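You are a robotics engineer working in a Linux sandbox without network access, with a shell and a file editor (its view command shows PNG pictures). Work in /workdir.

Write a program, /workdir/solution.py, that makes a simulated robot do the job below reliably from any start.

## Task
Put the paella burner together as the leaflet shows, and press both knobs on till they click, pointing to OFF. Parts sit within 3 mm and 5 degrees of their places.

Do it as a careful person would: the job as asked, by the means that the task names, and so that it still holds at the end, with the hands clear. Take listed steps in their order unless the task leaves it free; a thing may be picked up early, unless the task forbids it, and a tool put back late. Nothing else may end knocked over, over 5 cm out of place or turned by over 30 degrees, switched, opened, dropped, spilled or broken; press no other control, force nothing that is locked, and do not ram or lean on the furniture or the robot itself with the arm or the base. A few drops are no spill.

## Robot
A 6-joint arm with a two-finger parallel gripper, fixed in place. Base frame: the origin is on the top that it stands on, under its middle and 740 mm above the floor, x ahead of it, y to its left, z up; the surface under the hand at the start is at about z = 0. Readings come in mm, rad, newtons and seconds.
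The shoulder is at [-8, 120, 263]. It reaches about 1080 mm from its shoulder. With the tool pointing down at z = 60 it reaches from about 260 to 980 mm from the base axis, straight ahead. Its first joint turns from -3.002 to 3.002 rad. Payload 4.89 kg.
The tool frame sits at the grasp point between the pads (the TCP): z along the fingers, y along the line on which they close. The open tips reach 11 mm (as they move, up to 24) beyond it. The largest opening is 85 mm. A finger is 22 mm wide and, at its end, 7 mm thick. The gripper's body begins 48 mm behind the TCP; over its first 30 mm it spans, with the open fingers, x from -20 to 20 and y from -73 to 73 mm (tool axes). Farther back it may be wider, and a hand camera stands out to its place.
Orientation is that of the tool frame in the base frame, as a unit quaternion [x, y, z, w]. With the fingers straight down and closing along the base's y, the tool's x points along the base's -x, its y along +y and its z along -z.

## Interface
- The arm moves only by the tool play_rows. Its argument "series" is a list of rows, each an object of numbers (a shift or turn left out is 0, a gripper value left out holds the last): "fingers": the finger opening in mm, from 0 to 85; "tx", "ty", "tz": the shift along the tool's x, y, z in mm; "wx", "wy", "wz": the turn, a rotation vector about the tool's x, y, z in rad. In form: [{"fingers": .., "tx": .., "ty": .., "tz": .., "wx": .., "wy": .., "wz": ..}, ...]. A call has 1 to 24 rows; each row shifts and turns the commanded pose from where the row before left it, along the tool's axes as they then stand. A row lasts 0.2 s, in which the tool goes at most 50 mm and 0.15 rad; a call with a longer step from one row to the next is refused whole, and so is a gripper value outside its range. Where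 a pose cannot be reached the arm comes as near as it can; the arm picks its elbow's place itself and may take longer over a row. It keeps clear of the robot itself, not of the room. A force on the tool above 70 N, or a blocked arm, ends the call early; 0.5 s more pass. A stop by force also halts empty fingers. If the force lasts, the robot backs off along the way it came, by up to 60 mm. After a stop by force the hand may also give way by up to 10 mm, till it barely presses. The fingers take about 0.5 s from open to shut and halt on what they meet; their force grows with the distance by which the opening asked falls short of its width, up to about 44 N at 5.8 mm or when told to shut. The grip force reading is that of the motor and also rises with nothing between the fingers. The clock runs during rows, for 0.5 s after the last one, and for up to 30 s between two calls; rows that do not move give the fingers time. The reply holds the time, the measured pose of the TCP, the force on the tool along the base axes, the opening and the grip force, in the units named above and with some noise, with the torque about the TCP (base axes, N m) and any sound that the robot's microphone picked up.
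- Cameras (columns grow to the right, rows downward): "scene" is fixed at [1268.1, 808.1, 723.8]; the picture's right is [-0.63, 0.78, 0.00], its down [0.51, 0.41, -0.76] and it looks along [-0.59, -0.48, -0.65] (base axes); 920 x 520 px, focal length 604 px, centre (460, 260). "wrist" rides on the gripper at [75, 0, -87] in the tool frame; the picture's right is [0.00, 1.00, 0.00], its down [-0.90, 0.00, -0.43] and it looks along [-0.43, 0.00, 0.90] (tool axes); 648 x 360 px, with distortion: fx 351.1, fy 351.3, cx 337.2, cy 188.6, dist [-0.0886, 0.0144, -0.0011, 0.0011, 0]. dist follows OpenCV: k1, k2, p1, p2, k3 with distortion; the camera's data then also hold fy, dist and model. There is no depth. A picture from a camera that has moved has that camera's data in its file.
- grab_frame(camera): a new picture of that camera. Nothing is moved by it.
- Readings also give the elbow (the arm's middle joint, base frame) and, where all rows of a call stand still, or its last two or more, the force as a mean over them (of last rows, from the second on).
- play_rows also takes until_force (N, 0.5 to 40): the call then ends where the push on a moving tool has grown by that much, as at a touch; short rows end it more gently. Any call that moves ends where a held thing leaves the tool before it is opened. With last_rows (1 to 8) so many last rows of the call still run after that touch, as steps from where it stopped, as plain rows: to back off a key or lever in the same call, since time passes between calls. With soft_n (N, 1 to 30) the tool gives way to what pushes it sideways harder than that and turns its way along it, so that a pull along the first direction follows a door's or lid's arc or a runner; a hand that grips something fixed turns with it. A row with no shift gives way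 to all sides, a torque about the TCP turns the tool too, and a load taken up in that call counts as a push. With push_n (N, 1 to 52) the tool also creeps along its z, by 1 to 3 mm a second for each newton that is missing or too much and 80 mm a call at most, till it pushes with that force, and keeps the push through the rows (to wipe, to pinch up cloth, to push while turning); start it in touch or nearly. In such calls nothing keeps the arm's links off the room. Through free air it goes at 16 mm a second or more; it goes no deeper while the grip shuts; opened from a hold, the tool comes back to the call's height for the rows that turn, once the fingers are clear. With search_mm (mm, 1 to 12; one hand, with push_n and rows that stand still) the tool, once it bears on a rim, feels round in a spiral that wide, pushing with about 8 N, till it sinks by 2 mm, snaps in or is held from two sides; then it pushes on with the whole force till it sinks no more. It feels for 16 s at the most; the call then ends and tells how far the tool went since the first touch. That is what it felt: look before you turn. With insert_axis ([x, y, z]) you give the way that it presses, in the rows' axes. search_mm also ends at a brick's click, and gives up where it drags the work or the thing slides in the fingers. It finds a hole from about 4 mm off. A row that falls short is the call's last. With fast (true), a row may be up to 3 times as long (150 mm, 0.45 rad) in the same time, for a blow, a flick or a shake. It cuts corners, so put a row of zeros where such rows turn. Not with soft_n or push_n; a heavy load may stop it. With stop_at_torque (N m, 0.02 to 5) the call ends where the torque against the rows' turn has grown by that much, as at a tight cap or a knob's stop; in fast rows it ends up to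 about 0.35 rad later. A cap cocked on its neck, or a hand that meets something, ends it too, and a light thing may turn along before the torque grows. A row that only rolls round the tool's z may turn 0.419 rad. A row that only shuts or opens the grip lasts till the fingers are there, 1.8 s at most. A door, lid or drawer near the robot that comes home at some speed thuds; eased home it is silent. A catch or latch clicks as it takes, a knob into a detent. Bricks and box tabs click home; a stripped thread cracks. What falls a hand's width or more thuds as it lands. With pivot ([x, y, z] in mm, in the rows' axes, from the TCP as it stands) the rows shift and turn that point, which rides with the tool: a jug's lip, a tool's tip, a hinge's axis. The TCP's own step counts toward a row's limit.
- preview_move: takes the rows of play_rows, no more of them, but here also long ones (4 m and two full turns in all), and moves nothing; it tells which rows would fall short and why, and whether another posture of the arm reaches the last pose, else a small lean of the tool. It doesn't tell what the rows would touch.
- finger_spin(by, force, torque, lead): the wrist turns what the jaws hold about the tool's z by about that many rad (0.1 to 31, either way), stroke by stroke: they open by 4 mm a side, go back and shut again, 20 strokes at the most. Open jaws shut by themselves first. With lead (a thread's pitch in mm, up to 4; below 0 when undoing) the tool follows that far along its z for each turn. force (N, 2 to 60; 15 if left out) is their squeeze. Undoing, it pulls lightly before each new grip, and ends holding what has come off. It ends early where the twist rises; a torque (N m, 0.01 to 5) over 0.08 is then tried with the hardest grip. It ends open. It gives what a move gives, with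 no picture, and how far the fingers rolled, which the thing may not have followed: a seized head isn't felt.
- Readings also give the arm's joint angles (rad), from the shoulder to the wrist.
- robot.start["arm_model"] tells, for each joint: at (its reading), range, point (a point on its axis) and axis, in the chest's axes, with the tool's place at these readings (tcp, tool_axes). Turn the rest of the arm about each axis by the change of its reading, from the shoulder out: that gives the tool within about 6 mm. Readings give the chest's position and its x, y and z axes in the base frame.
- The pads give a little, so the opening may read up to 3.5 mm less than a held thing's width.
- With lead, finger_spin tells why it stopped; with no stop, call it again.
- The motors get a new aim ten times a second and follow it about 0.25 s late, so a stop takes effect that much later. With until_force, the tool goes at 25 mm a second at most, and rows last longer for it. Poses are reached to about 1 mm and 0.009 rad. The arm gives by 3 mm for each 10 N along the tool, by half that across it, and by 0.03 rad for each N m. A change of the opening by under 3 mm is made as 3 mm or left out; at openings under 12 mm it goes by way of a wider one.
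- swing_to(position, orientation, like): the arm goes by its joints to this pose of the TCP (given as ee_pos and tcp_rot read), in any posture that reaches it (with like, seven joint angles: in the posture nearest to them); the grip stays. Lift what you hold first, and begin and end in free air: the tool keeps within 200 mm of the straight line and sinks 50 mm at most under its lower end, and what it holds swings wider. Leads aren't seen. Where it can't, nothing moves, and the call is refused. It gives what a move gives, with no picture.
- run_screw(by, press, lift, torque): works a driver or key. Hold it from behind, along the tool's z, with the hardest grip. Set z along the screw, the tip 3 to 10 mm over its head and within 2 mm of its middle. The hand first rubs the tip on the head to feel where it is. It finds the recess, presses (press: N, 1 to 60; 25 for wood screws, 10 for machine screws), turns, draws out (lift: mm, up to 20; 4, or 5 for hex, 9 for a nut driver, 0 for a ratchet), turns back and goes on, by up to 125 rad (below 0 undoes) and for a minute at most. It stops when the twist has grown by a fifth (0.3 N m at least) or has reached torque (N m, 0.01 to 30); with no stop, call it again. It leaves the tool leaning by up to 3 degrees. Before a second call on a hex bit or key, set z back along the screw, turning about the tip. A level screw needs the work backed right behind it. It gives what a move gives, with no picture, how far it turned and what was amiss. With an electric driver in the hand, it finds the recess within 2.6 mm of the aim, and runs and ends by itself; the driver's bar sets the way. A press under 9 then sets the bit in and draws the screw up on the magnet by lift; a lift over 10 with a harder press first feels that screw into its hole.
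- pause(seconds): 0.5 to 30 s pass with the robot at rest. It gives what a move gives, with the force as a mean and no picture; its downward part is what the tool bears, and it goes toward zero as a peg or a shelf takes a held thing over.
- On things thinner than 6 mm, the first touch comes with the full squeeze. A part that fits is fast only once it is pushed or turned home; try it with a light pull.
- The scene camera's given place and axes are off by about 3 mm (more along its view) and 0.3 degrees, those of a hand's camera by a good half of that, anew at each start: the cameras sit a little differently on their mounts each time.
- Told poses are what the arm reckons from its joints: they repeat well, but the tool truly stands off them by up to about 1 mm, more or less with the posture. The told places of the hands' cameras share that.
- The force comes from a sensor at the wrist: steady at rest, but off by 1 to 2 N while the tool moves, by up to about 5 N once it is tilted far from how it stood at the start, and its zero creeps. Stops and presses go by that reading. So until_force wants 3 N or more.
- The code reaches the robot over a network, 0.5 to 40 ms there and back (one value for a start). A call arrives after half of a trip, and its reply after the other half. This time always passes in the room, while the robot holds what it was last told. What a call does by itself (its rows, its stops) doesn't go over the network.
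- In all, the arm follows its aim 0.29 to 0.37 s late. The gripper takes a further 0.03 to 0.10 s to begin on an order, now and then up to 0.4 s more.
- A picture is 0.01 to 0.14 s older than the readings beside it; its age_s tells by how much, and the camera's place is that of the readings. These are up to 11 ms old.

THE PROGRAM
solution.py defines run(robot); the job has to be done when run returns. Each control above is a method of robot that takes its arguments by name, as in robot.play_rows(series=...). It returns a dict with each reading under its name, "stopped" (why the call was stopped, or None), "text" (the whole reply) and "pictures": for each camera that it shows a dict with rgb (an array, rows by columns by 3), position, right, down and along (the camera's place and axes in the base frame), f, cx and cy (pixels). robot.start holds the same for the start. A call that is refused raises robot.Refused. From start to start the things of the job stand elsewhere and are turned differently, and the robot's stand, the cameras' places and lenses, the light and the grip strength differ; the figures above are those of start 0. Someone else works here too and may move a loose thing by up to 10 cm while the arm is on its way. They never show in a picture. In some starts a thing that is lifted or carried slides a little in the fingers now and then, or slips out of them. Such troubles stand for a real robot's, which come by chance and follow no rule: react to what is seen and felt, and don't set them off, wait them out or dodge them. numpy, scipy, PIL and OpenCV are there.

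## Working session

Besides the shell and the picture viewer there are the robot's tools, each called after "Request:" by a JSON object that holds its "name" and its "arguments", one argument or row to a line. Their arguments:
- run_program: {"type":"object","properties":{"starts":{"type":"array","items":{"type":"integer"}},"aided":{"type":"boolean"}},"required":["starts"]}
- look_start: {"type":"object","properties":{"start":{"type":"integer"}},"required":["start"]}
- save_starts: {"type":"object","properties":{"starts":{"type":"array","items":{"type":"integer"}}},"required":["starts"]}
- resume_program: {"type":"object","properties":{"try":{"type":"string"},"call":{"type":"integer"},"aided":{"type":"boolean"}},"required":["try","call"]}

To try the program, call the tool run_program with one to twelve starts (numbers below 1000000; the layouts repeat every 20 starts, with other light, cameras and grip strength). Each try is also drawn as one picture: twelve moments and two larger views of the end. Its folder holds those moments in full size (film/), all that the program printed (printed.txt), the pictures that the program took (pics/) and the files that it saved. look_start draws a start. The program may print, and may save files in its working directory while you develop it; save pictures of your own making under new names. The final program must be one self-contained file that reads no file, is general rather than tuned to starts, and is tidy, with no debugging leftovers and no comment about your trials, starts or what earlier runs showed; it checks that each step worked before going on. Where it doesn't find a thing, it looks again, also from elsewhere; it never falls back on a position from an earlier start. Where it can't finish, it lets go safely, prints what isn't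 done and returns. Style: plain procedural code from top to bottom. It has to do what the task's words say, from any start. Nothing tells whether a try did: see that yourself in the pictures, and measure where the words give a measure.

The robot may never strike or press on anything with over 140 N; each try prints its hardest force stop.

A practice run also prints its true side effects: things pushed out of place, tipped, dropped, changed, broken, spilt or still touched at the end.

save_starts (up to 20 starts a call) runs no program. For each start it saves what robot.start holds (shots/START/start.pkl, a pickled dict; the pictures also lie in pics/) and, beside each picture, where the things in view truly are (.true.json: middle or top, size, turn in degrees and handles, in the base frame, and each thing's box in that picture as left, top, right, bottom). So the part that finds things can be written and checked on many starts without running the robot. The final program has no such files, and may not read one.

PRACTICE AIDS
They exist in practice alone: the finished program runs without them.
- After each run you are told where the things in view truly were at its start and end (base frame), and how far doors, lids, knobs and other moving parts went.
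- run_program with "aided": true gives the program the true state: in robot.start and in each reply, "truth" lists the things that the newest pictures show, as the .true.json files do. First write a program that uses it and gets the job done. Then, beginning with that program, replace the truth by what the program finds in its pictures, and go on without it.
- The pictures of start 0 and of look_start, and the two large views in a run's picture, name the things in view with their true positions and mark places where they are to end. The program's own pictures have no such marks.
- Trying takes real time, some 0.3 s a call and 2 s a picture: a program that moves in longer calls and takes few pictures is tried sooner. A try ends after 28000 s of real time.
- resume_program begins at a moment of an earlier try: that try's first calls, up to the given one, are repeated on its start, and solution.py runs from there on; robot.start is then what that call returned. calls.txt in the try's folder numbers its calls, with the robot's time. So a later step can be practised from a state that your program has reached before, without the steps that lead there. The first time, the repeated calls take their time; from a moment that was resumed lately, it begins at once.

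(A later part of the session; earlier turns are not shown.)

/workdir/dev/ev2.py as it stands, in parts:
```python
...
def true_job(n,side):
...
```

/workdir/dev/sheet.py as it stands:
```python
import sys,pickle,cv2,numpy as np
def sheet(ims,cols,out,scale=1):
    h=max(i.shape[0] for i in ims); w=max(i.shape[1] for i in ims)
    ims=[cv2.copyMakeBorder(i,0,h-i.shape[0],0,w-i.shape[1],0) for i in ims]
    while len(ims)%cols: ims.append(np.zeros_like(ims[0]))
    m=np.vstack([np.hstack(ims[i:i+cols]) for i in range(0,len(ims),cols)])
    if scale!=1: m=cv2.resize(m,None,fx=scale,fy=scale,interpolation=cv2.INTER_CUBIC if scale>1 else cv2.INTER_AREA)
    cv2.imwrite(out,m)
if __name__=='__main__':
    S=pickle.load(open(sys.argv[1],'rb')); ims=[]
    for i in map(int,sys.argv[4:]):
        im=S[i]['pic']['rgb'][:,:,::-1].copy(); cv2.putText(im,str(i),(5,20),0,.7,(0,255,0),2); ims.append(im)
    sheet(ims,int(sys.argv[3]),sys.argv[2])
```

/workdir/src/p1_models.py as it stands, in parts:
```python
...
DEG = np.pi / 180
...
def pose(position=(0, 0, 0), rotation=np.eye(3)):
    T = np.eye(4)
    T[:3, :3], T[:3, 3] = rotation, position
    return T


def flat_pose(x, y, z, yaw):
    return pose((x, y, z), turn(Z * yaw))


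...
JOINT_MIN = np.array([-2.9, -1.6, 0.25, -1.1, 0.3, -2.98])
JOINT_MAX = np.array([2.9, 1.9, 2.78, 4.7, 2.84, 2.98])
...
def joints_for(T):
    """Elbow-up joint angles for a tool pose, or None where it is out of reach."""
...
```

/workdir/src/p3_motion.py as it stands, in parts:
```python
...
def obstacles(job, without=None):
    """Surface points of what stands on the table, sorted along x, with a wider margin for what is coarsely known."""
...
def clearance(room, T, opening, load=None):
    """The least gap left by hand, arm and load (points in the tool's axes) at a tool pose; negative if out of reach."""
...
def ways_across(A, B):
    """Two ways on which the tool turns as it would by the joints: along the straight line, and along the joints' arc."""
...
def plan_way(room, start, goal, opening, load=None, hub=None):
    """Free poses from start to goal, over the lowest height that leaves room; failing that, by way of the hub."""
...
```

```bash
cd /workdir; cat > dev/lg.sh <<'E'
#!/bin/sh
# brief log
grep -v "locate\|  found\|scene\|  frame 0.[6-9]\|in hand 0.[5-9]\|before grip 0.[5-9]\|state None\|press [0-9]\|ring turn\|rice\|holder\|gripped\|^check.* 0\.[6-9][0-9]* (" /workdir/runs/$1/log.txt | cut -c1-${2:-150}
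E
chmod +x dev/lg.sh; dev/lg.sh 018_start3 | head -70; cd dev; cat > t.py <<'E'
exec(open('load.py').read())
T=pose((856.8,221.1,406.2),Rotation.from_euler('ZYX',[-100,2.9,180],degrees=True).as_matrix())
JOINT_MAX+=1;JOINT_MIN-=1
print(joints_for(T)); print([j['range'] for j in pickle.load(open('/workdir/shots/0/start.pkl','rb'))['arm_model']['joints']] if 1 else 0)
E
python t.py
```

```text
  find frame 0.931 (511.0 -156.7 -0.3|-0.0 0.0 3.4)
calibrate 6 0.923 (511.5 -160.1 -1.1|0.0 0.2 3.4) (-1.7 -2.7 -1.0|-0.1 -0.0 0.0)
== small ring 62.9 (880.8 -71.8 -0.2|0.2 0.1 6.4)
  move [0 2.5 0 18 34 34 4.5 (923.7 -36.8 30.2|179.9 -0.2 129.5) (511.6 -160.1 54.9|0.0 0.2 3.4)]
  lowered (0.6 0.4 6.7|0.0 -0.3 0.1) [7.03 6.62 6.54] [-0.77 1.8 4.57]
  further (0.6 0.5 6.3|0.3 -0.6 0.1) [0.74 3.4 9.87]
== small ring 143 (512.2 -159.7 61.2|0.3 -0.5 3.4)
  state 0 [(0.3 0.4 0.4|0.8 -0.4 -0.2)]
== large ring 152 (260.3 -190.3 -0.7|0.5 0.1 -1.3)
  move [0 2.51 0 18 34 34 4.5 (220.5 -292.7 30.0|-179.7 0.3 -21.1) (511.4 -160.3 54.9|0.0 0.1 3.4)]
  lowered (0.3 0.3 8.4|-0.1 0.3 -0.1) [7.87 8.43 8.88] [-1.74 1.69 4.99]
      ~ 211 None stopped in row 1: it sank and bears again, or is held from two sides;  [-0.2 -1.1 -1.9]
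  felt (0.9 1.7 9.0|-0.4 0.8 -0.2) [-0.64 -0.19 -2.53]
  lowered (0.4 -0.1 7.8|-0.2 0.1 -0.1) [7.72 7.54 8.08] [1.28 0.77 4.24]
      ~ 241 None stopped in row 1: it sank and bears again, or is held from two sides;  [1 0.9 -2.5]
  felt (-0.4 0.4 7.5|0.2 -0.1 -0.1) [0.44 0.48 -2.93]
  further (-0.3 0.7 8.0|0.3 0.3 -0.1) [-1.94 1.72 4.79]
  lowered (0.4 -0.4 7.7|-0.1 0.1 0.0) [7.61 7.57 7.93] [-1.78 1.53 5.14]
      ~ 272 None stopped in row 1: it sank and bears again, or is held from two sides;  [-0.5 -0.7 -1.9]
  felt (1.1 0.9 8.2|-1.0 0.4 0.2) [-0.69 -0.13 -2.81]
  lowered (-0.2 -0.4 7.9|0.2 -0.0 0.2) [7.75 8.24 7.48] [-1.57 1.74 4.92]
      ~ 303 None stopped in row 1: it sank and bears again, or is held from two sides;  [1.4 0.9 -2.3]
  felt (0.0 2.0 6.4|-0.3 -0.7 -0.7) [0.7 0.51 -2.79]
  further (0.2 1.6 6.6|-0.2 -0.6 -0.5) [-0.8 0.88 2.85]
== large ring 313 (511.9 -158.6 61.4|-0.3 -0.6 2.9)
  state 0 [(0.2 -0.0 -0.9|-0.0 -0.0 -0.2)]
== support 322 (962.5 -218.5 9.3|98.6 2.4 160.0)
  move [None 21.9 4.7 58 66 74 0 (960.7 -212.9 22.2|-179.8 22.3 164.6) (985.4 -43.2 7.0|90.0 2.9 -120.0)]
      ~ 390 None stopped in row 13: the force on the tool changed by as much as was ask [-0.5 0.2 1.2]
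  laid (-0.3 -0.2 -0.6|0.1 -0.1 -0.1)
== support 395 (986.1 -43.2 6.8|90.1 3.0 -120.1)
  move [0 8.44 2 16 32 32 11 (972.9 -36.9 26.2|176.9 40.0 147.9) (661.1 -151.3 83.7|-0.0 -0.1 -176.6)]
  lowered (-0.1 -0.4 10.5|-0.3 0.1 -0.1) [10.5] [-0.36 2.18 0.79]
== support 451 (661.1 -151.0 94.2|-0.3 -0.0 -176.7)
  state 0 [(0.5 -0.3 0.3|0.4 2.8 0.0)]
== support 461 (1084.2 -235.8 7.5|-90.5 2.2 141.5)
  move [None 23.2 3.4 15.8 31.8 31.8 0 (1032.8 -227.7 25.3|179.8 -42.5 -38.4) (1075.4 -146.8 7.0|-90.0 2.9 120.0)]
      ~ 507 None stopped in row 4: the held thing left the tool; the commanded pose is  [0.5 1.1 0.5]
== support 507 (1082.2 -204.8 105.4|-89.9 1.8 133.1)
  move None
== support 523 (837.4 -398.8 -16.6|2.6 -1.7 109.8)
  move [1 3.72 2 16 32 32 0 (839.2 -399.9 25.0|-179.8 0.1 -70.2) (428.7 -35.0 84.2|-0.1 0.1 -56.6)]
    frame 1 (0.1 -0.1 0.0|-0.0 -0.0 0.0)
      ~ 566 None stopped in row 9: the force on the tool changed by as much as was aske [1.2 -0.8 1.2]
  lowered (0.5 0.1 23.4|-0.0 -0.5 0.1) [23.4] [0.63 0.02 -0.73]
  felt (-2.5 2.6 0.2|1.7 -1.0 -1.1) [4.12 4.71 9.23]
== support 595 (429.5 -31.6 84.4|1.6 -0.9 -57.7)
  state 1 [(1.0 1.2 -0.8|2.8 2.4 0.0)]
== support 604 (1040.4 -161.6 6.1|-90.1 3.6 156.8)
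  move [None 18.4 2.7 15.8 31.8 31.8 0 (993.8 -170.9 26.7|179.9 22.8 157.1) (926.0 -45.1 7.0|-90.0 2.9 150.0)]
      ~ 652 None stopped in row 12: the force on the tool changed by as much as was ask [1 1 1.9]
  laid (0.2 -0.3 0.3|0.3 0.4 -0.3)
== support 657 (925.6 -45.3 7.3|-89.7 2.6 149.6)
  move [2 8.73 2 16 32 32 11 (917.2 -57.3 26.2|176.1 -40.3 62.2) (442.1 -291.4 84.2|0.1 0.0 62.6)]
    in hand 0.49 (1.3 -0.1 0.0|-0.0 0.1 0.3) 16
    slipped 0.827 (2.5 -0.1 -1.1|-0.1 -2.4 0.3)
    in hand 0.451 (0.1 -0.6 0.0|0.0 0.1 -0.1) 16
    slipped 0.62 (-0.3 -0.6 0.4|0.0 1.2 -0.1)
    slipped 0.745 (-0.5 -0.8 0.5|0.0 1.9 0.0)
  lowered (0.0 -0.0 10.7|0.1 -0.1 -0.2) [10.7] [-2.7 0.55 1.72]
== support 714 (443.1 -291.7 94.8|0.2 -0.0 62.6)
  state 2 [(0.8 0.2 0.4|-0.1 1.8 -0.4)]
== knob 725 (719.9 -346.1 0.2|-1.2 0.5 -61.5)
  move [0 1.41 0 12.4 28.4 28.4 0 (720.8 -346.6 29.6|-179.5 -0.0 120.8) (712.9 -178.9 66.7|0.0 0.1 2.6)]
    slipped 0.749 (-0.7 0.6 1.1|-0.0 2.4 -0.1)
    slipped 0.765 (-0.2 -0.9 0.3|0.1 -0.1 0.1)
  lowered (0.5 -0.3 0.4|-0.1 0.0 -0.1) [0.437] [0.44 0.26 3.96]
      ~ 779 snap None [-0.5 2.7 17.7]
== knob 788 (713.2 -179.3 65.7|-0.1 0.3 2.4)
  state 0 [(0.1 0.2 -0.2|0.6 -0.5 0.5)]
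[ 0.09  0.93  0.31  1.25  1.52 -1.3 ]Traceback (most recent call last):
  File "/workdir/dev/t.py", line 4, in <module>
    print(joints_for(T)); print([j['range'] for j in pickle.load(open('/workdir/shots/0/start.pkl','rb'))['arm_model']['joints']] if 1 else 0)
                                                     ~~~~~~~~~~~~~~~~~~~~~~~~~~~~~~~~~~~~~~~~~~~~~~~~~~~~~~~~~~~~~~~~~^^^^^^^^^^
KeyError: 'joints'
```

```bash
cd /workdir; grep -n -A22 "== support 523" runs/018_start3/log.txt | cut -c1-150; cd dev; cat > t.py <<'E'
exec(open('ev2.py').read().split("if __name__")[0])
job=true_job(0,1); job['frame']['T']=flat_pose(622.9,373.9,-.9,-92.2*DEG)
T=pose((856.8,221.1,406.2),Rotation.from_euler('ZYX',[-100,2.9,180],degrees=True).as_matrix())
room=obstacles(job); print(joints_for(T),clearance(room,T,85),joints_for(job['hub']),clearance(room,job['hub'],85))
for w in ways_across(T,job['hub']): print([round(clearance(room,P,85)) for P in w])
print(plan_way(room,T,job['hub'],85) is not None)
am=pickle.load(open('/workdir/shots/0/start.pkl','rb'))['arm_model']; print({k:(v['range'] if isinstance(v,dict) and 'range' in v else type(v)) for k,v in am.items()})
E
python t.py
```

```text
139:== support 523 (837.4 -398.8 -16.6|2.6 -1.7 109.8)
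140-  locate support 1 0.706 (837.8 -401.6 -9.3|-0.8 0.6 109.7) []
141-  locate support 2 0.941 (840.0 -401.7 -19.6|-0.2 -0.1 109.8) []
142-  state None []
143-  move [1 3.72 2 16 32 32 0 (839.2 -399.9 25.0|-179.8 0.1 -70.2) (428.7 -35.0 84.2|-0.1 0.1 -56.6)]
144-  before grip 0.878 (-0.0 0.1 -0.0|-0.0 0.0 0.0)
145-  gripped (-0.1 0.8 -0.4|0.1 0.1 -0.1) 16 32.7
146-    in hand 0.808 (0.1 -0.8 0.0|0.1 -0.2 -0.2) 16
147-    frame 0.987 (-0.0 0.0 -0.0|-0.0 -0.0 -0.0)
148-    in hand 0.746 (-1.4 1.2 -0.0|-0.1 0.1 -0.1) 16
149-    frame 1 (0.1 -0.1 0.0|-0.0 -0.0 0.0)
150-    in hand 0.873 (-0.2 0.0 -0.0|-0.0 0.1 0.1) 16
151-      ~ 566 None stopped in row 9: the force on the tool changed by as much as was aske [1.2 -0.8 1.2]
152-  lowered (0.5 0.1 23.4|-0.0 -0.5 0.1) [23.4] [0.63 0.02 -0.73]
153-  felt (-2.5 2.6 0.2|1.7 -1.0 -1.1) [4.12 4.71 9.23]
154-== support 595 (429.5 -31.6 84.4|1.6 -0.9 -57.7)
155-  locate support 1 0.555 (431.9 -30.6 85.6|4.4 3.8 -57.3) []
156-  locate support 2 0.658 (431.8 -32.1 83.4|2.7 2.4 -57.4) []
157-    frame 0.889 (-0.1 2.1 -0.0|0.0 -0.0 -0.8)
158-  state 1 [(1.0 1.2 -0.8|2.8 2.4 0.0)]
159-== support 604 (1040.4 -161.6 6.1|-90.1 3.6 156.8)
160-  locate support 1 0.758 (1039.8 -161.8 6.6|-95.6 1.5 157.2) []
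161-  locate support 2 0.799 (1039.9 -161.9 7.3|-90.1 2.8 157.2) []
[ 0.09  0.93  0.31  1.25  1.52 -1.3 ] 25.0 [ 0.51 -0.08  2.06  1.97  1.57  0.51] 25.0
[25, 25, 25, 25, 25, 25, 25, 25, 25, 25, 25, 25, 25, 25, 25, 25, 25, 25]
[25, 25, 25, 25, 25, 25, 25, 25, 25, 25, 25, 25, 25, 25, 25, 25, 25, 25]
True
{'at': <class 'list'>, 'range': <class 'list'>, 'point': <class 'list'>, 'axis': <class 'list'>, 'slides': <class 'list'>, 'tcp': <class 'list'>, 'tool_axes': <class 'list'>}
```

```bash
cd /workdir/dev; cat > t.py <<'E'
exec(open('ev2.py').read().split("if __name__")[0])
job=true_job(0,1); job['frame']['T']=flat_pose(622.9,373.9,-.9,-92.2*DEG)
P=lambda p,e:pose(p,Rotation.from_euler('ZYX',e[::-1],degrees=True).as_matrix())
T=P((856.8,221.1,406.2),[180,2.9,-100])
room=obstacles(job)
for G in (P((235,103.4,197.2),[180,7,-40]),P((214.6,116.8,264.7),[180,-5,-120])):
    print(joints_for(G),clearance(room,G,85))
    for A in (T,job['hub']):
        for w in ways_across(A,G): print([round(clearance(room,Q,85)) for Q in w])
    print(plan_way(room,T,G,85) is not None)
am=pickle.load(open('/workdir/shots/0/start.pkl','rb'))['arm_model']; print(am['range'])
E
python t.py; grep -v "no way" ../runs/018_start0/log.txt | sed -n 15,30p | cut -c1-150; grep -n "grab_frame" ../runs/018_start3/calls.txt | awk '$2>525 && $2<570' | tr '\n' ' '; ls ../runs/018_start3/pics | grep -c png
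```

```text
[-0.27 -0.81  2.66  1.73  1.52 -2.72] 24.13539948436835
[25, 25, 25, 25, 25, 25, 25, 25, 25, 25, 25, 25, 25, 25, 25, 25, 25, 7, -13, -17, 4, 25, 24]
[25, 25, 25, 25, 25, 25, 25, 25, 25, 25, 25, 25, 25, 25, 25, 22, 2, -6, 1, 20, 25, 25, 24]
[25, 25, 25, 25, 25, 25, 25, 21, 13, 5, -2, -10, -17, -24, -30, -35, -37, -36, -32, -24, -12, 2, 19, 25, 25, 25, 24]
[25, 25, 25, 25, 25, 22, 12, 3, -6, -15, -23, -30, -35, -37, -36, -31, -23, -13, -2, 10, 23, 25, 25, 25, 25, 25, 24]
False
[ 0.01 -0.87  2.51  1.59  1.65 -1.04] 18.310350654753933
[25, 25, 25, 25, 25, 25, 25, 25, 25, 25, 25, 25, 25, 25, 25, 24, -3, -27, -35, -18, 11, 25, 18]
[25, 25, 25, 25, 25, 25, 25, 25, 25, 25, 25, 25, 25, 25, 25, -2, -26, -34, -19, 8, 20, 25, 18]
[25, 25, 23, 4, -14, -30, -39, -35, -20, -4, 5, 22, 18]
[25, 25, 11, -10, -28, -38, -34, -19, -5, 6, 16, 25, 18]
False
[[-2.96706, 2.96706], [-1.65806, 1.95477], [0.0, 0.0], [0.03491, 2.86234], [-1.15192, 4.76475], [-2.96706, 2.96706], [-3.05433, 3.05433]]
  found support 0.645 (187.3 320.5 27.4|0.6 -0.4 -0.1)
  found support 0.139 (627.2 223.6 86.7|-9.8 -6.4 90.3)
  holder 0.332 (218.0 365.0 0.0|0.0 0.0 0.0)
== small ring 60 (215.4 117.4 -1.2|-0.9 -0.0 7.4)
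  find frame 0.938 (623.6 373.7 -1.0|0.0 0.0 -92.2)
    frame 0.912 (-0.4 -0.5 0.0|0.0 -0.0 -0.0)
    scene 0.947 (-0.7 0.5 0.1|0.0 0.0 -0.0)
  rice 0.898 (1068.0 -108.0 0.0|0.0 0.0 -160.0)
  found large ring 0.773 (947.6 212.1 -0.2|0.1 0.1 -1.1)
  found large ring 0.00027 (618.9 373.6 60.8|-1.4 0.4 -92.2)
  found small ring 0.814 (215.0 118.8 -0.2|-0.3 -0.2 7.4)
  found small ring 0.000504 (620.2 381.0 50.1|-7.5 4.4 -92.5)
  found knob 0.868 (346.4 394.9 -0.8|-0.6 -0.0 -119.9)
  found knob 0.867 (315.2 238.1 -0.0|-0.7 -0.5 14.1)
  found knob 0 (585.5 175.4 67.0|0.0 0.0 -92.2)
  found support 0.919 (416.8 233.6 6.8|-88.9 3.1 88.7)
314:314 526.4 s grab_frame 317:317 530.7 s grab_frame 322:322 537.2 s grab_frame 332:332 552.5 s grab_frame 335:335 559.2 s grab_frame 338:338 562.7 s grab_frame 116
```

```bash
cd /workdir && wc -l src/* dev/* && cat mk.sh
```

```text
     256 src/p1_models.py
     253 src/p2_vision.py
     237 src/p3_motion.py
     335 src/p4_finding.py
     153 src/p5_planning.py
     262 src/p6_steps.py
      40 dev/dbg.py
      20 dev/ev1.py
      37 dev/ev2.py
      34 dev/ex1.py
      18 dev/ex2.py
      23 dev/ex3.py
      26 dev/ex4.py
      12 dev/ex5.py
      18 dev/ex6.py
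       2 dev/ex7.py
      19 dev/ex8.py
      36 dev/ex_base.py
      20 dev/fitframe.py
      49 dev/fitparts.py
      41 dev/frame4.pkl
      23 dev/geo.py
  155792 dev/hand.pkl
      32 dev/kin.py
       3 dev/lg.sh
      33 dev/load.py
     120 dev/mod.py
       8 dev/pp.py
   16134 dev/ring110.pkl
   28720 dev/ring55.pkl
      13 dev/sheet.py
   94057 dev/shots4.pkl
      11 dev/t.py
  296837 total
#!/bin/sh
cd /workdir; (for f in src/p[0-9]*.py; do cat $f; printf '\n\n'; done; cat dev/dbg.py $1) > solution.py; python -m py_compile solution.py
```

```bash
cd /workdir && cat src/p1*.py src/p2*.py
```

```text
"""Assemble the paella burner: small ring, large ring, three pan supports, two knobs.

Parts are found by fitting solid models to the edges in calibrated pictures. Grips and
paths are checked against these models, parts are set in under force control, and each
step is confirmed by looking at the result. Units are mm, rad and N; poses are 4x4 matrices.
"""
from functools import lru_cache

import cv2
import numpy as np
from scipy.ndimage import gaussian_filter1d
from scipy.spatial import ConvexHull, cKDTree
from scipy.spatial.transform import Rotation

# ---------------------------------------------------------------- geometry

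X, Y, Z = np.eye(3)
DEG = np.pi / 180
norm = np.linalg.norm
inv = np.linalg.inv


def turn(vector):
    return Rotation.from_rotvec(vector).as_matrix()


def rotvec(matrix):
    return Rotation.from_matrix(matrix[:3, :3]).as_rotvec()


def pose(position=(0, 0, 0), rotation=np.eye(3)):
    T = np.eye(4)
    T[:3, :3], T[:3, 3] = rotation, position
    return T


def flat_pose(x, y, z, yaw):
    return pose((x, y, z), turn(Z * yaw))


def apply(T, points):
    return np.asarray(points, float) @ T[:3, :3].T + T[:3, 3]


def raised(T, height):
    return pose(Z * height) @ T


def heading(vector):
    return np.arctan2(vector[1], vector[0])


def wrap(angle, period=2 * np.pi):
    return (angle + period / 2) % period - period / 2


def unit(vectors):
    return vectors / norm(vectors, axis=-1, keepdims=True)


def gap(A, B):
    """Distance and angle between two poses."""
    return norm(A[:3, 3] - B[:3, 3]), norm(rotvec(inv(A) @ B))


def blend(A, B, share):
    return pose(A[:3, 3] + share * (B[:3, 3] - A[:3, 3]), A[:3, :3] @ turn(share * rotvec(inv(A) @ B)))


# ---------------------------------------------------------------- models: lists of convex solids

def box(x0, x1, y0, y1, z0, z1):
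    return np.array([(x, y, z) for x in (x0, x1) for y in (y0, y1) for z in (z0, z1)], float)


def bevelled(x0, x1, y0, y1, z0, z1, c):
    return np.vstack([box(x0, x1, y0 + c, y1 - c, z0 + c, z1 - c), box(x0 + c, x1 - c, y0, y1, z0 + c, z1 - c),
                      box(x0 + c, x1 - c, y0 + c, y1 - c, z0, z1)])


def circle(radius, count, phase=0.0):
    angles = (np.arange(count) + phase) * 2 * np.pi / count
    return radius * np.c_[np.cos(angles), np.sin(angles), np.zeros(count)]


def rod(start, end, radius, sides=20):
    start, end = np.array(start, float), np.array(end, float)
    rim = circle(radius * (1 + (np.pi / sides) ** 2 / 3), sides) @ np.linalg.svd([end - start])[2][[1, 2, 0]]
    return np.vstack([start + rim, end + rim])


def upright(x, y, z0, z1, radius):
    return rod((x, y, z0), (x, y, z1), radius)


def solid(paint, *corners):
    corners = np.vstack(corners)
    return {"paint": paint, "corners": corners, "planes": np.unique(ConvexHull(corners).equations.round(5), axis=0)}


def placed(solids, T):
    back = inv(T)
    return [{"paint": s["paint"], "corners": apply(T, s["corners"]), "planes": s["planes"] @ back} for s in solids]


def skin(solids, spacing):
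    """Points all over the surface of some solids."""
    points = []
    for s in solids:
        for a, b, c in s["corners"][ConvexHull(s["corners"]).simplices]:
            n = int(max(norm(b - a), norm(c - a), norm(c - b)) / spacing) + 1
            i, j = np.triu_indices(n + 1)
            points.append(a + np.outer(i / n, b - a) + np.outer(1 - j / n, c - a))
    points = np.vstack(points)
    return points[np.unique(np.round(points / spacing), axis=0, return_index=True)[1]]


def frame_solids():
    """Origin on the table under the hub, x towards the valve plate and its OFF marks."""
    solids = [solid("black", upright(0, 0, 34, 55, 14)), solid("white", box(176.5, 247.2, -55.5, 55.5, 65, 66)),
              solid("black", rod((200, -70, 44), (200, 64, 44), 9)), solid("dull", rod((200, 64, 44), (200, 97, 44), 5))]
    for k in range(3):
        spoke = [bevelled(140, 160, -10, 10, 4, 85, 0.4), upright(150, 0, 0, 5, 10.3), box(0, 150 if k else 195, -3, 3, 36, 53)]
        spoke += [upright(r, 0, 52, 67, 8) for r in (55, 110) if k]
        solids += placed([solid("black", c) for c in spoke], flat_pose(0, 0, 0, k * 120 * DEG))
    for x, y in (SPIGOT["small ring"], SPIGOT["large ring"]):
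        solids += [solid("brass", upright(x, y, 40, 67, 12)), solid("black", rod((x, y, 46), (190, y, 46), 5.9)),
                   solid("brass", upright(200, y, 65, 68, 7)), solid("brass", upright(200, y, 66, 80, 3)),
                   solid("dull", box(189, 211, y - 9, y + 9, 33, 60))]
    return solids


def ring_solids(name, pieces=48):
    """Origin at the level of the legs' tips; the axes are those of the frame when the ring is on it."""
    radius = RADIUS[name]
    section = circle(9.75, 16)[:, [0, 2, 1]] + (radius * (1 + (np.pi / pieces) ** 2 / 3), 0, 30)
    piece = [solid("red", section, section @ turn(Z * 2 * np.pi / pieces).T)]
    solids = [placed(piece, flat_pose(0, 0, 0, 2 * np.pi * k / pieces))[0] for k in range(pieces)]
    return solids + [solid("dull", upright(x, y, 0, 23, r)) for (x, y, _), r in zip(PEGS[name], (8, 4, 4))]


def support_solids():
    """Origin in the middle of the shoulder, the peg down, the arm along x."""
    return [solid("black", bevelled(-8, 8, -8, 8, 0, 34, 1.2)),
            solid("black", bevelled(-6.1, 6.1, -6.1, 6.1, -22, 2, 0.5), box(-4.5, 4.5, -4.5, 4.5, -24, -23)),
            solid("black", bevelled(0, 41, -4, 4, 18.2, 34, 0.6), bevelled(82, 85, -4, 4, 26.2, 34, 0.6))]


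def knob_solids():
    """Origin in the middle of the underside, the pointer along x."""
    pointer = np.array([(1.6, -4.8, 24), (1.6, 4.8, 24), (15, 0, 24)])
    return [solid("black", rod((0, 0, 0), (0, 0, 6), 16, 32)), solid("black", bevelled(-15.1, 15.1, -6.2, 6.2, 5, 24, 0.5)),
            solid("white", pointer, pointer + 0.1 * Z)]


def leaflet_solids():
    """Origin in the middle of the lower edge, y towards the wall."""
    return [solid("white", box(-210, 210, 0, 3, 0, 4), box(-210, 210, 141, 144, 263, 267)),
            solid("dull", box(-210, 210, 3, 193, 0, 3), box(-210, 210, 141, 144, 258, 262))]


def wall_solids():
    """In the table's axes: the wall behind it, and a shelf on its brackets at either end."""
    shelf = [box(695, 1000, 172, 360, 682, 900), box(770, 805, 210, 360, 660, 682), box(770, 805, 335, 360, 540, 682)]
    return [solid("dull", c) for c in [box(-1000, 1000, 355, 356, 0, 900)] + shelf + [c * (-1, 1, 1) for c in shelf]]


RADIUS = {"small ring": 55.0, "large ring": 110.0}
SPIGOT = {"small ring": (46.1, 30.0), "large ring": (105.8, -30.0)}
PEGS = {name: np.vstack([(*SPIGOT[name], 0), circle(RADIUS[name], 3)[1:]]) for name in RADIUS}
PEGS.update({"support": np.array([(0.0, 0, -24)]), "knob": np.zeros((1, 3))})
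FLAME_HOLES = {"small ring": 23, "large ring": 46}
SOLIDS = {"frame": frame_solids(), "small ring": ring_solids("small ring"), "large ring": ring_solids("large ring"),
          "support": support_solids(), "knob": knob_solids(), "leaflet": leaflet_solids(),
          "holder": [solid("wood", box(-50, 50, -68, 68, 0, 30)), solid("wood", box(42, 50, -68, 68, 30, 54))]
          + [solid("hole", box(-36.7, -23.3, y - 6.7, y + 6.7, 29, 30.05)) for y in (-45, 0, 45)],
          "rice box": [solid("dull", box(-62, 62, -38, 38, 0, 185))],
          "wall": wall_solids(),
          "stand": [solid("dull", box(-118, 152, -215, 143, 68, 101)), solid("dull", upright(0, 0, 0, 70, 105)),
                    solid("dull", upright(-88, -172, 100, 900, 36))]}
SPACING = {"leaflet": 12, "wall": 30, "stand": 10, "rice box": 10}
SKIN = {kind: skin(solids, SPACING.get(kind, 3)) for kind, solids in SOLIDS.items()}

# Where each kind of part belongs, in the frame's axes, and how deep it goes in.
SEATS = {"small ring": [pose((0, 0, 56))], "large ring": [pose((0, 0, 56))],
         "support": [flat_pose(*p[:2], 85, heading(-p)) for p in circle(150, 3)],
         "knob": [pose((200, y, 68)) for y in (-30, 30)]}
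DEPTH = {"small ring": 11.0, "large ring": 11.0, "support": 24.0, "knob": 12.0}


def fingertip(opening):
    """How far the fingertips reach beyond the TCP."""
    return 10.5 + 0.93 * (np.sqrt(57.15 ** 2 - (opening / 2 - 4.9) ** 2) - 43.04)


def finger_solids(opening, swell=0.0):
    tip, face, s = fingertip(opening), opening / 2, swell
    finger = [solid("hand", box(-11 - s, 11 + s, face - s, face + 7 + s, tip - 38, tip + s)),
              solid("hand", box(-9 - s, 9 + s, face + 1, face + 13 + s, tip - 45, tip - 6 + s)),
              solid("hand", box(-15 - s, 15 + s, face + 1 - s, face + 28 + s, tip - 52, tip - 38 + s),
                    box(-20, 20, 5, 64 + opening / 8.5 + s, -96, -62))]
    return finger + placed(finger, flat_pose(0, 0, 0, np.pi))


HAND_BODY = [solid("hand", c) for c in (box(-17, 17, -46, 46, -105, -48), rod((0, 0, -295), (0, 0, -103), 40, 10),
                                        box(-54, -30, -16, 16, -123, -85), box(63, 99, -16, 16, -120, -85),
                                        box(38, 70, -8, 8, -128, -104))]
CAMERA = pose((75, 0, -86.5), np.array([Y, unit(np.array([-0.9025, 0, -0.4307])), unit(np.array([-0.4307, 0, 0.9025]))]).T)

# ---------------------------------------------------------------- the arm

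SHOULDER = np.array([60.0, 0.0, 263.0])
UPPER_ARM, FOREARM, WRIST_OFFSET, WRIST_LINK, HAND_LENGTH = 425.0, 392.2, 134.0, 100.0, 242.0
JOINT_MIN = np.array([-2.9, -1.6, 0.25, -1.1, 0.3, -2.98])
JOINT_MAX = np.array([2.9, 1.9, 2.78, 4.7, 2.84, 2.98])


def arm_at(q):
    """Tool pose and the line through the arm's joints, from the base out."""
    out, side = turn(Z * q[0]).T[:2]
    elbow = SHOULDER + UPPER_ARM * (np.sin(q[1]) * out + np.cos(q[1]) * Z)
    wrist = elbow + FOREARM * (np.sin(q[1] + q[2]) * out + np.cos(q[1] + q[2]) * Z)
    pitch = q[1] + q[2] - q[3]
    link = np.cos(pitch) * out - np.sin(pitch) * Z
    z = np.cos(q[4]) * side - np.sin(q[4]) * (np.sin(pitch) * out + np.cos(pitch) * Z)
    x = -np.cos(q[5]) * link - np.sin(q[5]) * np.cross(z, link)
    hand = wrist + WRIST_OFFSET * side + WRIST_LINK * link
    line = [SHOULDER - 160 * Z, SHOULDER, SHOULDER + 138 * side, elbow + 138 * side, elbow, wrist,
            wrist + WRIST_OFFSET * side, hand]
    return pose(hand + HAND_LENGTH * z, np.c_[x, np.cross(z, x), z]), np.array(line)


def arm_solids(q):
    line = arm_at(q)[1]
    return [solid("hand", rod(a - 40 * unit(b - a), b + 40 * unit(b - a), radius, 8))
            for a, b, radius in zip(line, line[1:], (80, 70, 65, 65, 50, 50, 50))]


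def joints_for(T):
    """Elbow-up joint angles for a tool pose, or None where it is out of reach."""
    x, z = T[:3, 0], T[:3, 2]
    hand = T[:3, 3] - HAND_LENGTH * z - SHOULDER
    if norm(hand[:2]) < WRIST_OFFSET + 40:
        return None
    base = wrap(heading(hand) - np.arcsin(WRIST_OFFSET / norm(hand[:2])))
    out, side = turn(Z * base).T[:2]
    pitch = np.arctan2(-z @ out, -z[2])
    link = np.cos(pitch) * out - np.sin(pitch) * Z
    a, b = (hand - WRIST_LINK * link) @ out, (hand - WRIST_LINK * link)[2]
    elbow = np.arccos(np.clip((a * a + b * b - UPPER_ARM ** 2 - FOREARM ** 2) / (2 * UPPER_ARM * FOREARM), -1, 1))
    lift = np.arctan2(a, b) - np.arctan2(FOREARM * np.sin(elbow), UPPER_ARM + FOREARM * np.cos(elbow))
    q = np.array([base, lift, elbow, wrap(lift + elbow - pitch - 1.8) + 1.8, np.arccos(np.clip(z @ side, -1, 1)),
                  np.arctan2(-x @ np.cross(z, link), -x @ link)])
    return q if (q > JOINT_MIN).all() and (q < JOINT_MAX).all() else None


# ---------------------------------------------------------------- pictures

PAINTS = {"table": (180, 130, 70), "black": (40, 35, 35), "white": (200, 200, 200), "brass": (160, 110, 0),
          "red": (150, 35, 30), "wood": (150, 105, 55), "hole": (40, 35, 35), "dull": (np.nan,) * 3, "hand": (np.nan,) * 3}


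def make_view(picture, hidden_by=()):
    """A picture with its camera's pose and lens, and the solids of the hand that stand in front of it."""
    axes = Rotation.from_matrix(np.c_[picture["right"], picture["down"], picture["along"]]).as_matrix()
    lens = np.array([[picture["f"], 0, picture["cx"]], [0, picture.get("fy", picture["f"]), picture["cy"]], [0, 0, 1]])
    return {"rgb": picture["rgb"], "T": pose(picture["position"], axes), "lens": lens,
            "dist": np.array(picture.get("dist", np.zeros(5)), float), "hand": list(hidden_by), "maps": {}}


def project(view, points):
    p = apply(inv(view["T"]), points)
    x, y = np.clip(np.moveaxis(p[..., :2] / np.maximum(p[..., 2:], 1), -1, 0), -1.6, 1.6)
    k1, k2, p1, p2, k3 = view["dist"]
    r = x * x + y * y
    scale = 1 + r * (k1 + r * (k2 + r * k3))
    bent = np.stack([x * scale + 2 * p1 * x * y + p2 * (r + 2 * x * x), y * scale + p1 * (r + 2 * y * y) + 2 * p2 * x * y], -1)
    return np.where(p[..., 2:] > 1, bent * np.diag(view["lens"])[:2] + view["lens"][:2, 2], -1e3)


def rays(view, pixels):
    flat = cv2.undistortPoints(pixels.reshape(-1, 1, 2), view["lens"], view["dist"])[:, 0]
    return unit(np.c_[flat, np.ones(len(flat))] @ view["T"][:3, :3].T)


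def in_picture(view, pixels, margin=4):
    return ((pixels > margin) & (pixels < np.array(view["rgb"].shape[1::-1]) - 1 - margin)).all(-1)


def sample(image, pixels, method=cv2.INTER_LINEAR):
    return cv2.remap(image, pixels.astype(np.float32), None, method)


def first_hit(solids, origin, directions):
    """For each ray, the number of the first solid that it meets (-1 for none) and how far that is."""
    far, which = np.full(len(directions), np.inf), np.full(len(directions), -1)
    for k, s in enumerate(solids):
        middle = s["corners"].mean(0)
        near = np.flatnonzero(norm(middle - origin) ** 2 - (directions @ (middle - origin)) ** 2
                              < ((s["corners"] - middle) ** 2).sum(1).max())
        if len(near):
            slope = directions[near] @ s["planes"][:, :3].T + 1e-12
            t = -(s["planes"] @ np.r_[origin, 1]) / slope
            enter, leave = np.where(slope < 0, t, 0).max(1), np.where(slope > 0, t, np.inf).min(1)
            hit = (enter < leave) & (enter < far[near])
            far[near[hit]], which[near[hit]] = enter[hit], k
    return which, far


def in_sight(view, points, solids, slack=1.0):
    offset = points - view["T"][:3, 3]
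    far = first_hit(solids + view["hand"], view["T"][:3, 3], unit(offset))[1]
    return (far > norm(offset, axis=1) - slack) & in_picture(view, project(view, points))


def uncovered(view, solids):
    """A picture that is 1 where neither the hand nor one of the solids is seen."""
    mask = np.ones(view["rgb"].shape[:2], np.float32)
    for s in list(solids) + view["hand"]:
        corners = s["corners"]
        points = np.vstack([a + np.linspace(0, 1, 9)[:, None, None] * (corners - a) for a in corners[::1 + len(corners) // 9]])
        local = apply(inv(view["T"]), points.reshape(-1, 3))
        ahead = (np.abs(local[:, :2]) < 1.55 * local[:, 2:]).all(1)
        if ahead.sum() > 2:
            pixels = project(view, points.reshape(-1, 3)[ahead])
            cv2.fillConvexPoly(mask, cv2.convexHull(pixels.round().astype(np.int32)), 0)
    return cv2.erode(mask, np.ones((3, 3)))


def ramp(value, low, high):
    return np.clip((value - low) / (high - low), 0, 1)


def colour_maps(view):
    """How much each pixel looks like each material (-1 to 1), judged against the wood in the same picture."""
    if not view["maps"]:
        rgb = cv2.GaussianBlur(view["rgb"].astype(np.float32), (0, 0), 0.7)
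        level = np.log(rgb + 8)
        redness, warmth, light = level[..., 0] - level[..., 1], level[..., 0] - level[..., 2], rgb[..., 0]
        wood = (warmth > 0.5) & (redness > 0.1) & (redness < 0.5) & (light > 50)
        usual = [np.median(m[wood]) for m in (redness, warmth, light)] if wood.sum() > 2000 else (0.28, 0.82, 140)
        redness, warmth = redness - usual[0], warmth - usual[1]
        span = 2 * int(np.clip(22 * view["lens"][0, 0] / view["T"][2, 3], 7, 70)) + 1
        around = cv2.morphologyEx(light, cv2.MORPH_CLOSE, np.ones((span, span)))
        shade = light / np.clip(around, 0.6 * usual[2], 1.25 * usual[2])
        grey, lit = ramp(warmth, -0.25, -0.42), ramp(light / usual[2], 0.4, 0.6)
        red = ramp(redness, 0.25, 0.5) * ramp(light, 20, 40)
        maps = {"red": red, "white": grey * lit, "brass": ramp(warmth, 0.5, 1.1) * lit * (1 - red),
                "wood": (1 - grey) * ramp(np.abs(redness), 0.25, 0.15) * ramp(light / usual[2], 0.3, 0.45),
                "dark": ramp(shade - 0.2 * grey, 0.68, 0.48) * (1 - red),
                "edge": ramp(np.hypot(*np.gradient(cv2.GaussianBlur(level[..., 0], (0, 0), 1))), 0.015, 0.06),
                "dim": ramp(light / np.maximum(cv2.medianBlur(view["rgb"][..., 0].copy(), 151), 1), 1.0, 0.7)}
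        view["maps"] = {name: (2 * m - 1).astype(np.float32) for name, m in maps.items()}
    return view["maps"]


# ---------------------------------------------------------------- coarse search

def marks(material, weight, points):
    """Template entries: the material is expected at these points, or not if the weight is negative."""
    return [(material, weight / len(points), p) for p in np.array(points, float)]


def grid(xs, ys, zs):
    return np.array([(x, y, z) for x in xs for y in ys for z in zs], float)


def search(views, templates, area, cell, yaws, known=(), count=1, apart=30):
    """The best (score, template number, pose) of templates that stand somewhere in an area of the table."""
    reach = int(max(norm(p[:2]) for template in templates for _, _, p in template) / cell) + 2
    low = np.min(area, 0)[:2]
    nx, ny = ((np.max(area, 0)[:2] - low) / cell).astype(int) + 1
    floor = np.stack(np.meshgrid(low[0] + cell * np.arange(-reach, nx + reach), low[1] + cell * np.arange(-reach, ny + reach), 0.0), -1)[:, :, 0]
    masks = [uncovered(view, [s for s in known if s["paint"] not in ("wood", "hole")]) for view in views]
    layers = {}
    for material, z in {(m, 6 * round(p[2] / 6)) for template in templates for m, _, p in template}:
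        total, weight = 0, 0
        for view, mask in zip(views, masks):
            pixels = project(view, floor + z * Z)
            total, weight = total + sample(colour_maps(view)[material] * mask, pixels), weight + sample(mask, pixels)
        layers[material, z] = cv2.GaussianBlur(total / np.maximum(weight, 1), (0, 0), 0.6)
    inside = cv2.fillConvexPoly(np.zeros((ny, nx), np.uint8), cv2.convexHull(((area[:, :2] - low) / cell).astype(np.int32)), 1)
    found = []
    for number, template in enumerate(templates):
        best, best_yaw = np.full((ny, nx), -9, np.float32), np.zeros((ny, nx))
        for yaw in yaws:
            score = np.zeros((ny, nx), np.float32)
            shifts = np.round(np.array([p for _, _, p in template]) @ turn(Z * yaw).T / cell).astype(int) + reach
            for (material, weight, p), (i, j, _) in zip(template, shifts):
                cv2.scaleAdd(layers[material, 6 * round(p[2] / 6)][j:j + ny, i:i + nx], weight, score, score)
            best_yaw[score > best] = yaw
            best = np.maximum(best, score)
        best[inside == 0] = -9
        for _ in range(count):
            j, i = np.unravel_index(best.argmax(), best.shape)
            found.append((float(best[j, i]), number, flat_pose(low[0] + cell * i, low[1] + cell * j, 0, best_yaw[j, i])))
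            cv2.circle(best, (int(i), int(j)), int(apart / cell), -9, -1)
    return sorted(found, key=lambda f: -f[0])


def every(degrees, span=360):
    return np.arange(0, span, degrees) * DEG


def around(point, reach):
    return circle(reach, 12) + (*point[:2], 0)


def border(x, y, z, step):
    """Points along a rectangle with half sides x and y."""
    return np.vstack([grid(np.arange(-x, x + 1, step), (-y, y), [z]), grid((-x, x), np.arange(-y, y + 1, step), [z])])


# ---------------------------------------------------------------- fitting a model to edges

def outline(solids, others, view, step):
    """Points of the solids' contours that should show as edges, with their colour channel and polarity."""
    to_camera, points, along, owner = inv(view["T"]), [], [], []
    for k, s in enumerate(solids):
        local = apply(to_camera, s["corners"])
        if s["paint"] in ("dull", "wood") or local[:, 2].min() < 30:
            continue
        flat = local[:, :2] / local[:, 2:] * view["lens"][0, 0]
        a = cv2.convexHull(flat.astype(np.float32), returnPoints=False)[:, 0]
        b = np.roll(a, -1)
        ends = np.r_[0, np.cumsum(norm(flat[b] - flat[a], axis=1))]
        run = np.arange(step / 2, ends[-1], step)
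        j = np.searchsorted(ends, run) - 1
        edge = s["corners"][b[j]] - s["corners"][a[j]]
        points.append(s["corners"][a[j]] + edge * ((run - ends[j]) / np.diff(ends)[j])[:, None])
        along.append(unit(edge))
        owner.append(np.full(len(j), k))
    if not points:
        return None
    points, along, owner = map(np.concatenate, (points, along, owner))
    pixels = project(view, points)
    keep = in_picture(view, pixels)
    if keep.sum() < 5:
        return None
    points, along, owner, pixels = points[keep], along[keep], owner[keep], pixels[keep]
    normal = unit(project(view, points + 0.1 * along) - pixels)[:, ::-1] * (1, -1)
    scene = solids + others + view["hand"]
    colours = np.array([PAINTS[s["paint"]] for s in scene] + [PAINTS["table"]], float)
    probes = np.vstack([pixels + shift * normal for shift in (-2, -0.3, 0.5, 2.5)])
    deep, inner, outer, far = first_hit(scene, view["T"][:3, 3], rays(view, probes))[0].reshape(4, -1)
    contrast = np.nan_to_num(colours[outer] - colours[owner])
    channel = np.abs(contrast).argmax(1)
    contrast = contrast[np.arange(len(owner)), channel]
    keep = ((inner == owner) & (colours[deep] == colours[owner]).all(1) & (colours[far] == colours[outer]).all(1)
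            & (np.abs(contrast) > 65))
    return [a[keep] for a in (points, pixels, normal, channel, np.sign(contrast))] if keep.sum() >= 5 else None


def edge_offsets(view, pixels, normal, channel, sign, reach):
    """How far along each normal the picture's edge lies, and whether there is one."""
    steps = np.arange(-reach - 1.5, reach + 1.51, 0.5)
    line, rgb = pixels[:, None] + steps[:, None] * normal[:, None], view["rgb"].astype(np.float32)
    profile = sum(sample(rgb, line + side * normal[:, None, ::-1] * (1, -1), cv2.INTER_CUBIC) for side in (-1, 0, 1)) / 3
    rows = np.arange(len(pixels))
    slope = gaussian_filter1d(profile[rows, :, channel], 1.3, axis=1, order=1, mode="nearest") * 2 * sign[:, None]
    j = (slope * np.exp(-0.5 * (steps / (reach + 1)) ** 2))[:, 3:-3].argmax(1) + 3
    j = j + (slope[rows, j + 1] > slope[rows, j]) - (slope[rows, j - 1] > slope[rows, j])
    before, peak, after = slope[rows, j - 1], slope[rows, j], slope[rows, j + 1]
    offset = steps[j] + 0.25 * (before - after) / np.minimum(before - 2 * peak + after, -1e-6)
    return offset, (peak > 5) & (peak >= before) & (peak >= after)


LOOSE = np.array([8, 8, 8, 0.15, 0.15, 0.15])
ON_TABLE = np.array([8, 8, 0.3, 0.001, 0.001, 0.15])


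def fit(kind, T, views, others=(), sigma=LOOSE, axes=None, reaches=(6, 4, 3, 2, 1.5), calibrate=False):
    """Move a model until its contours lie on the edges in the views.

    sigma tells how far it may shift and turn about the given axes (its own by default).
    Returns the pose, the share of the contour that is confirmed, and the camera's mounting error.
    """
    axes = T if axes is None else axes
    state = np.zeros(13)
    stiffness = 1 / np.r_[sigma, [3, 3, 8, 0.005, 0.005, 0.005] if calibrate else np.full(6, 1e-9), 0.3] ** 2
    result, mount, share = T, np.eye(4), 0.0
    for reach in reaches:
        solids, slopes, errors, expected = placed(SOLIDS[kind], result), [], [], 0
        for view in views:
            view = dict(view, T=view["T"] @ mount)
            contour = outline(solids, list(others), view, 2.5)
            if contour is None:
                continue
            points, pixels, normal, _, sign = contour
            offset, seen = edge_offsets(view, *contour[1:], reach)
            g = np.stack([((project(view, points + 0.05 * e) - pixels) * normal).sum(1) / 0.05 for e in (X, Y, Z)], 1)
            columns = [side * v @ A[:3, :3] for side, A in ((1, axes), (-1, view["T"])) for v in (g, np.cross(points - A[:3, 3], g))]
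            slopes.append(np.column_stack(columns + [sign])[seen])
            errors.append((state[12] * sign - offset)[seen])
            expected += len(points)
        if sum(map(len, errors)) < 15:
            return T, 0.0, mount
        slopes, errors, step = np.vstack(slopes), np.concatenate(errors), np.zeros(13)
        for _ in range(6):
            weights = 1 / (1 + ((errors + slopes @ step) / (0.22 * reach)) ** 2)
            step = -np.linalg.solve(slopes.T @ (weights[:, None] * slopes) + np.diag(stiffness),
                                    slopes.T @ (weights * errors) + stiffness * state)
        share = float((np.abs(errors + slopes @ step) < 0.8).sum() / expected)
        state += step
        result = axes @ pose(state[:3], turn(state[3:6])) @ inv(axes) @ T
        mount = pose(state[6:9], turn(state[9:12]))
    return result, share, mount
```

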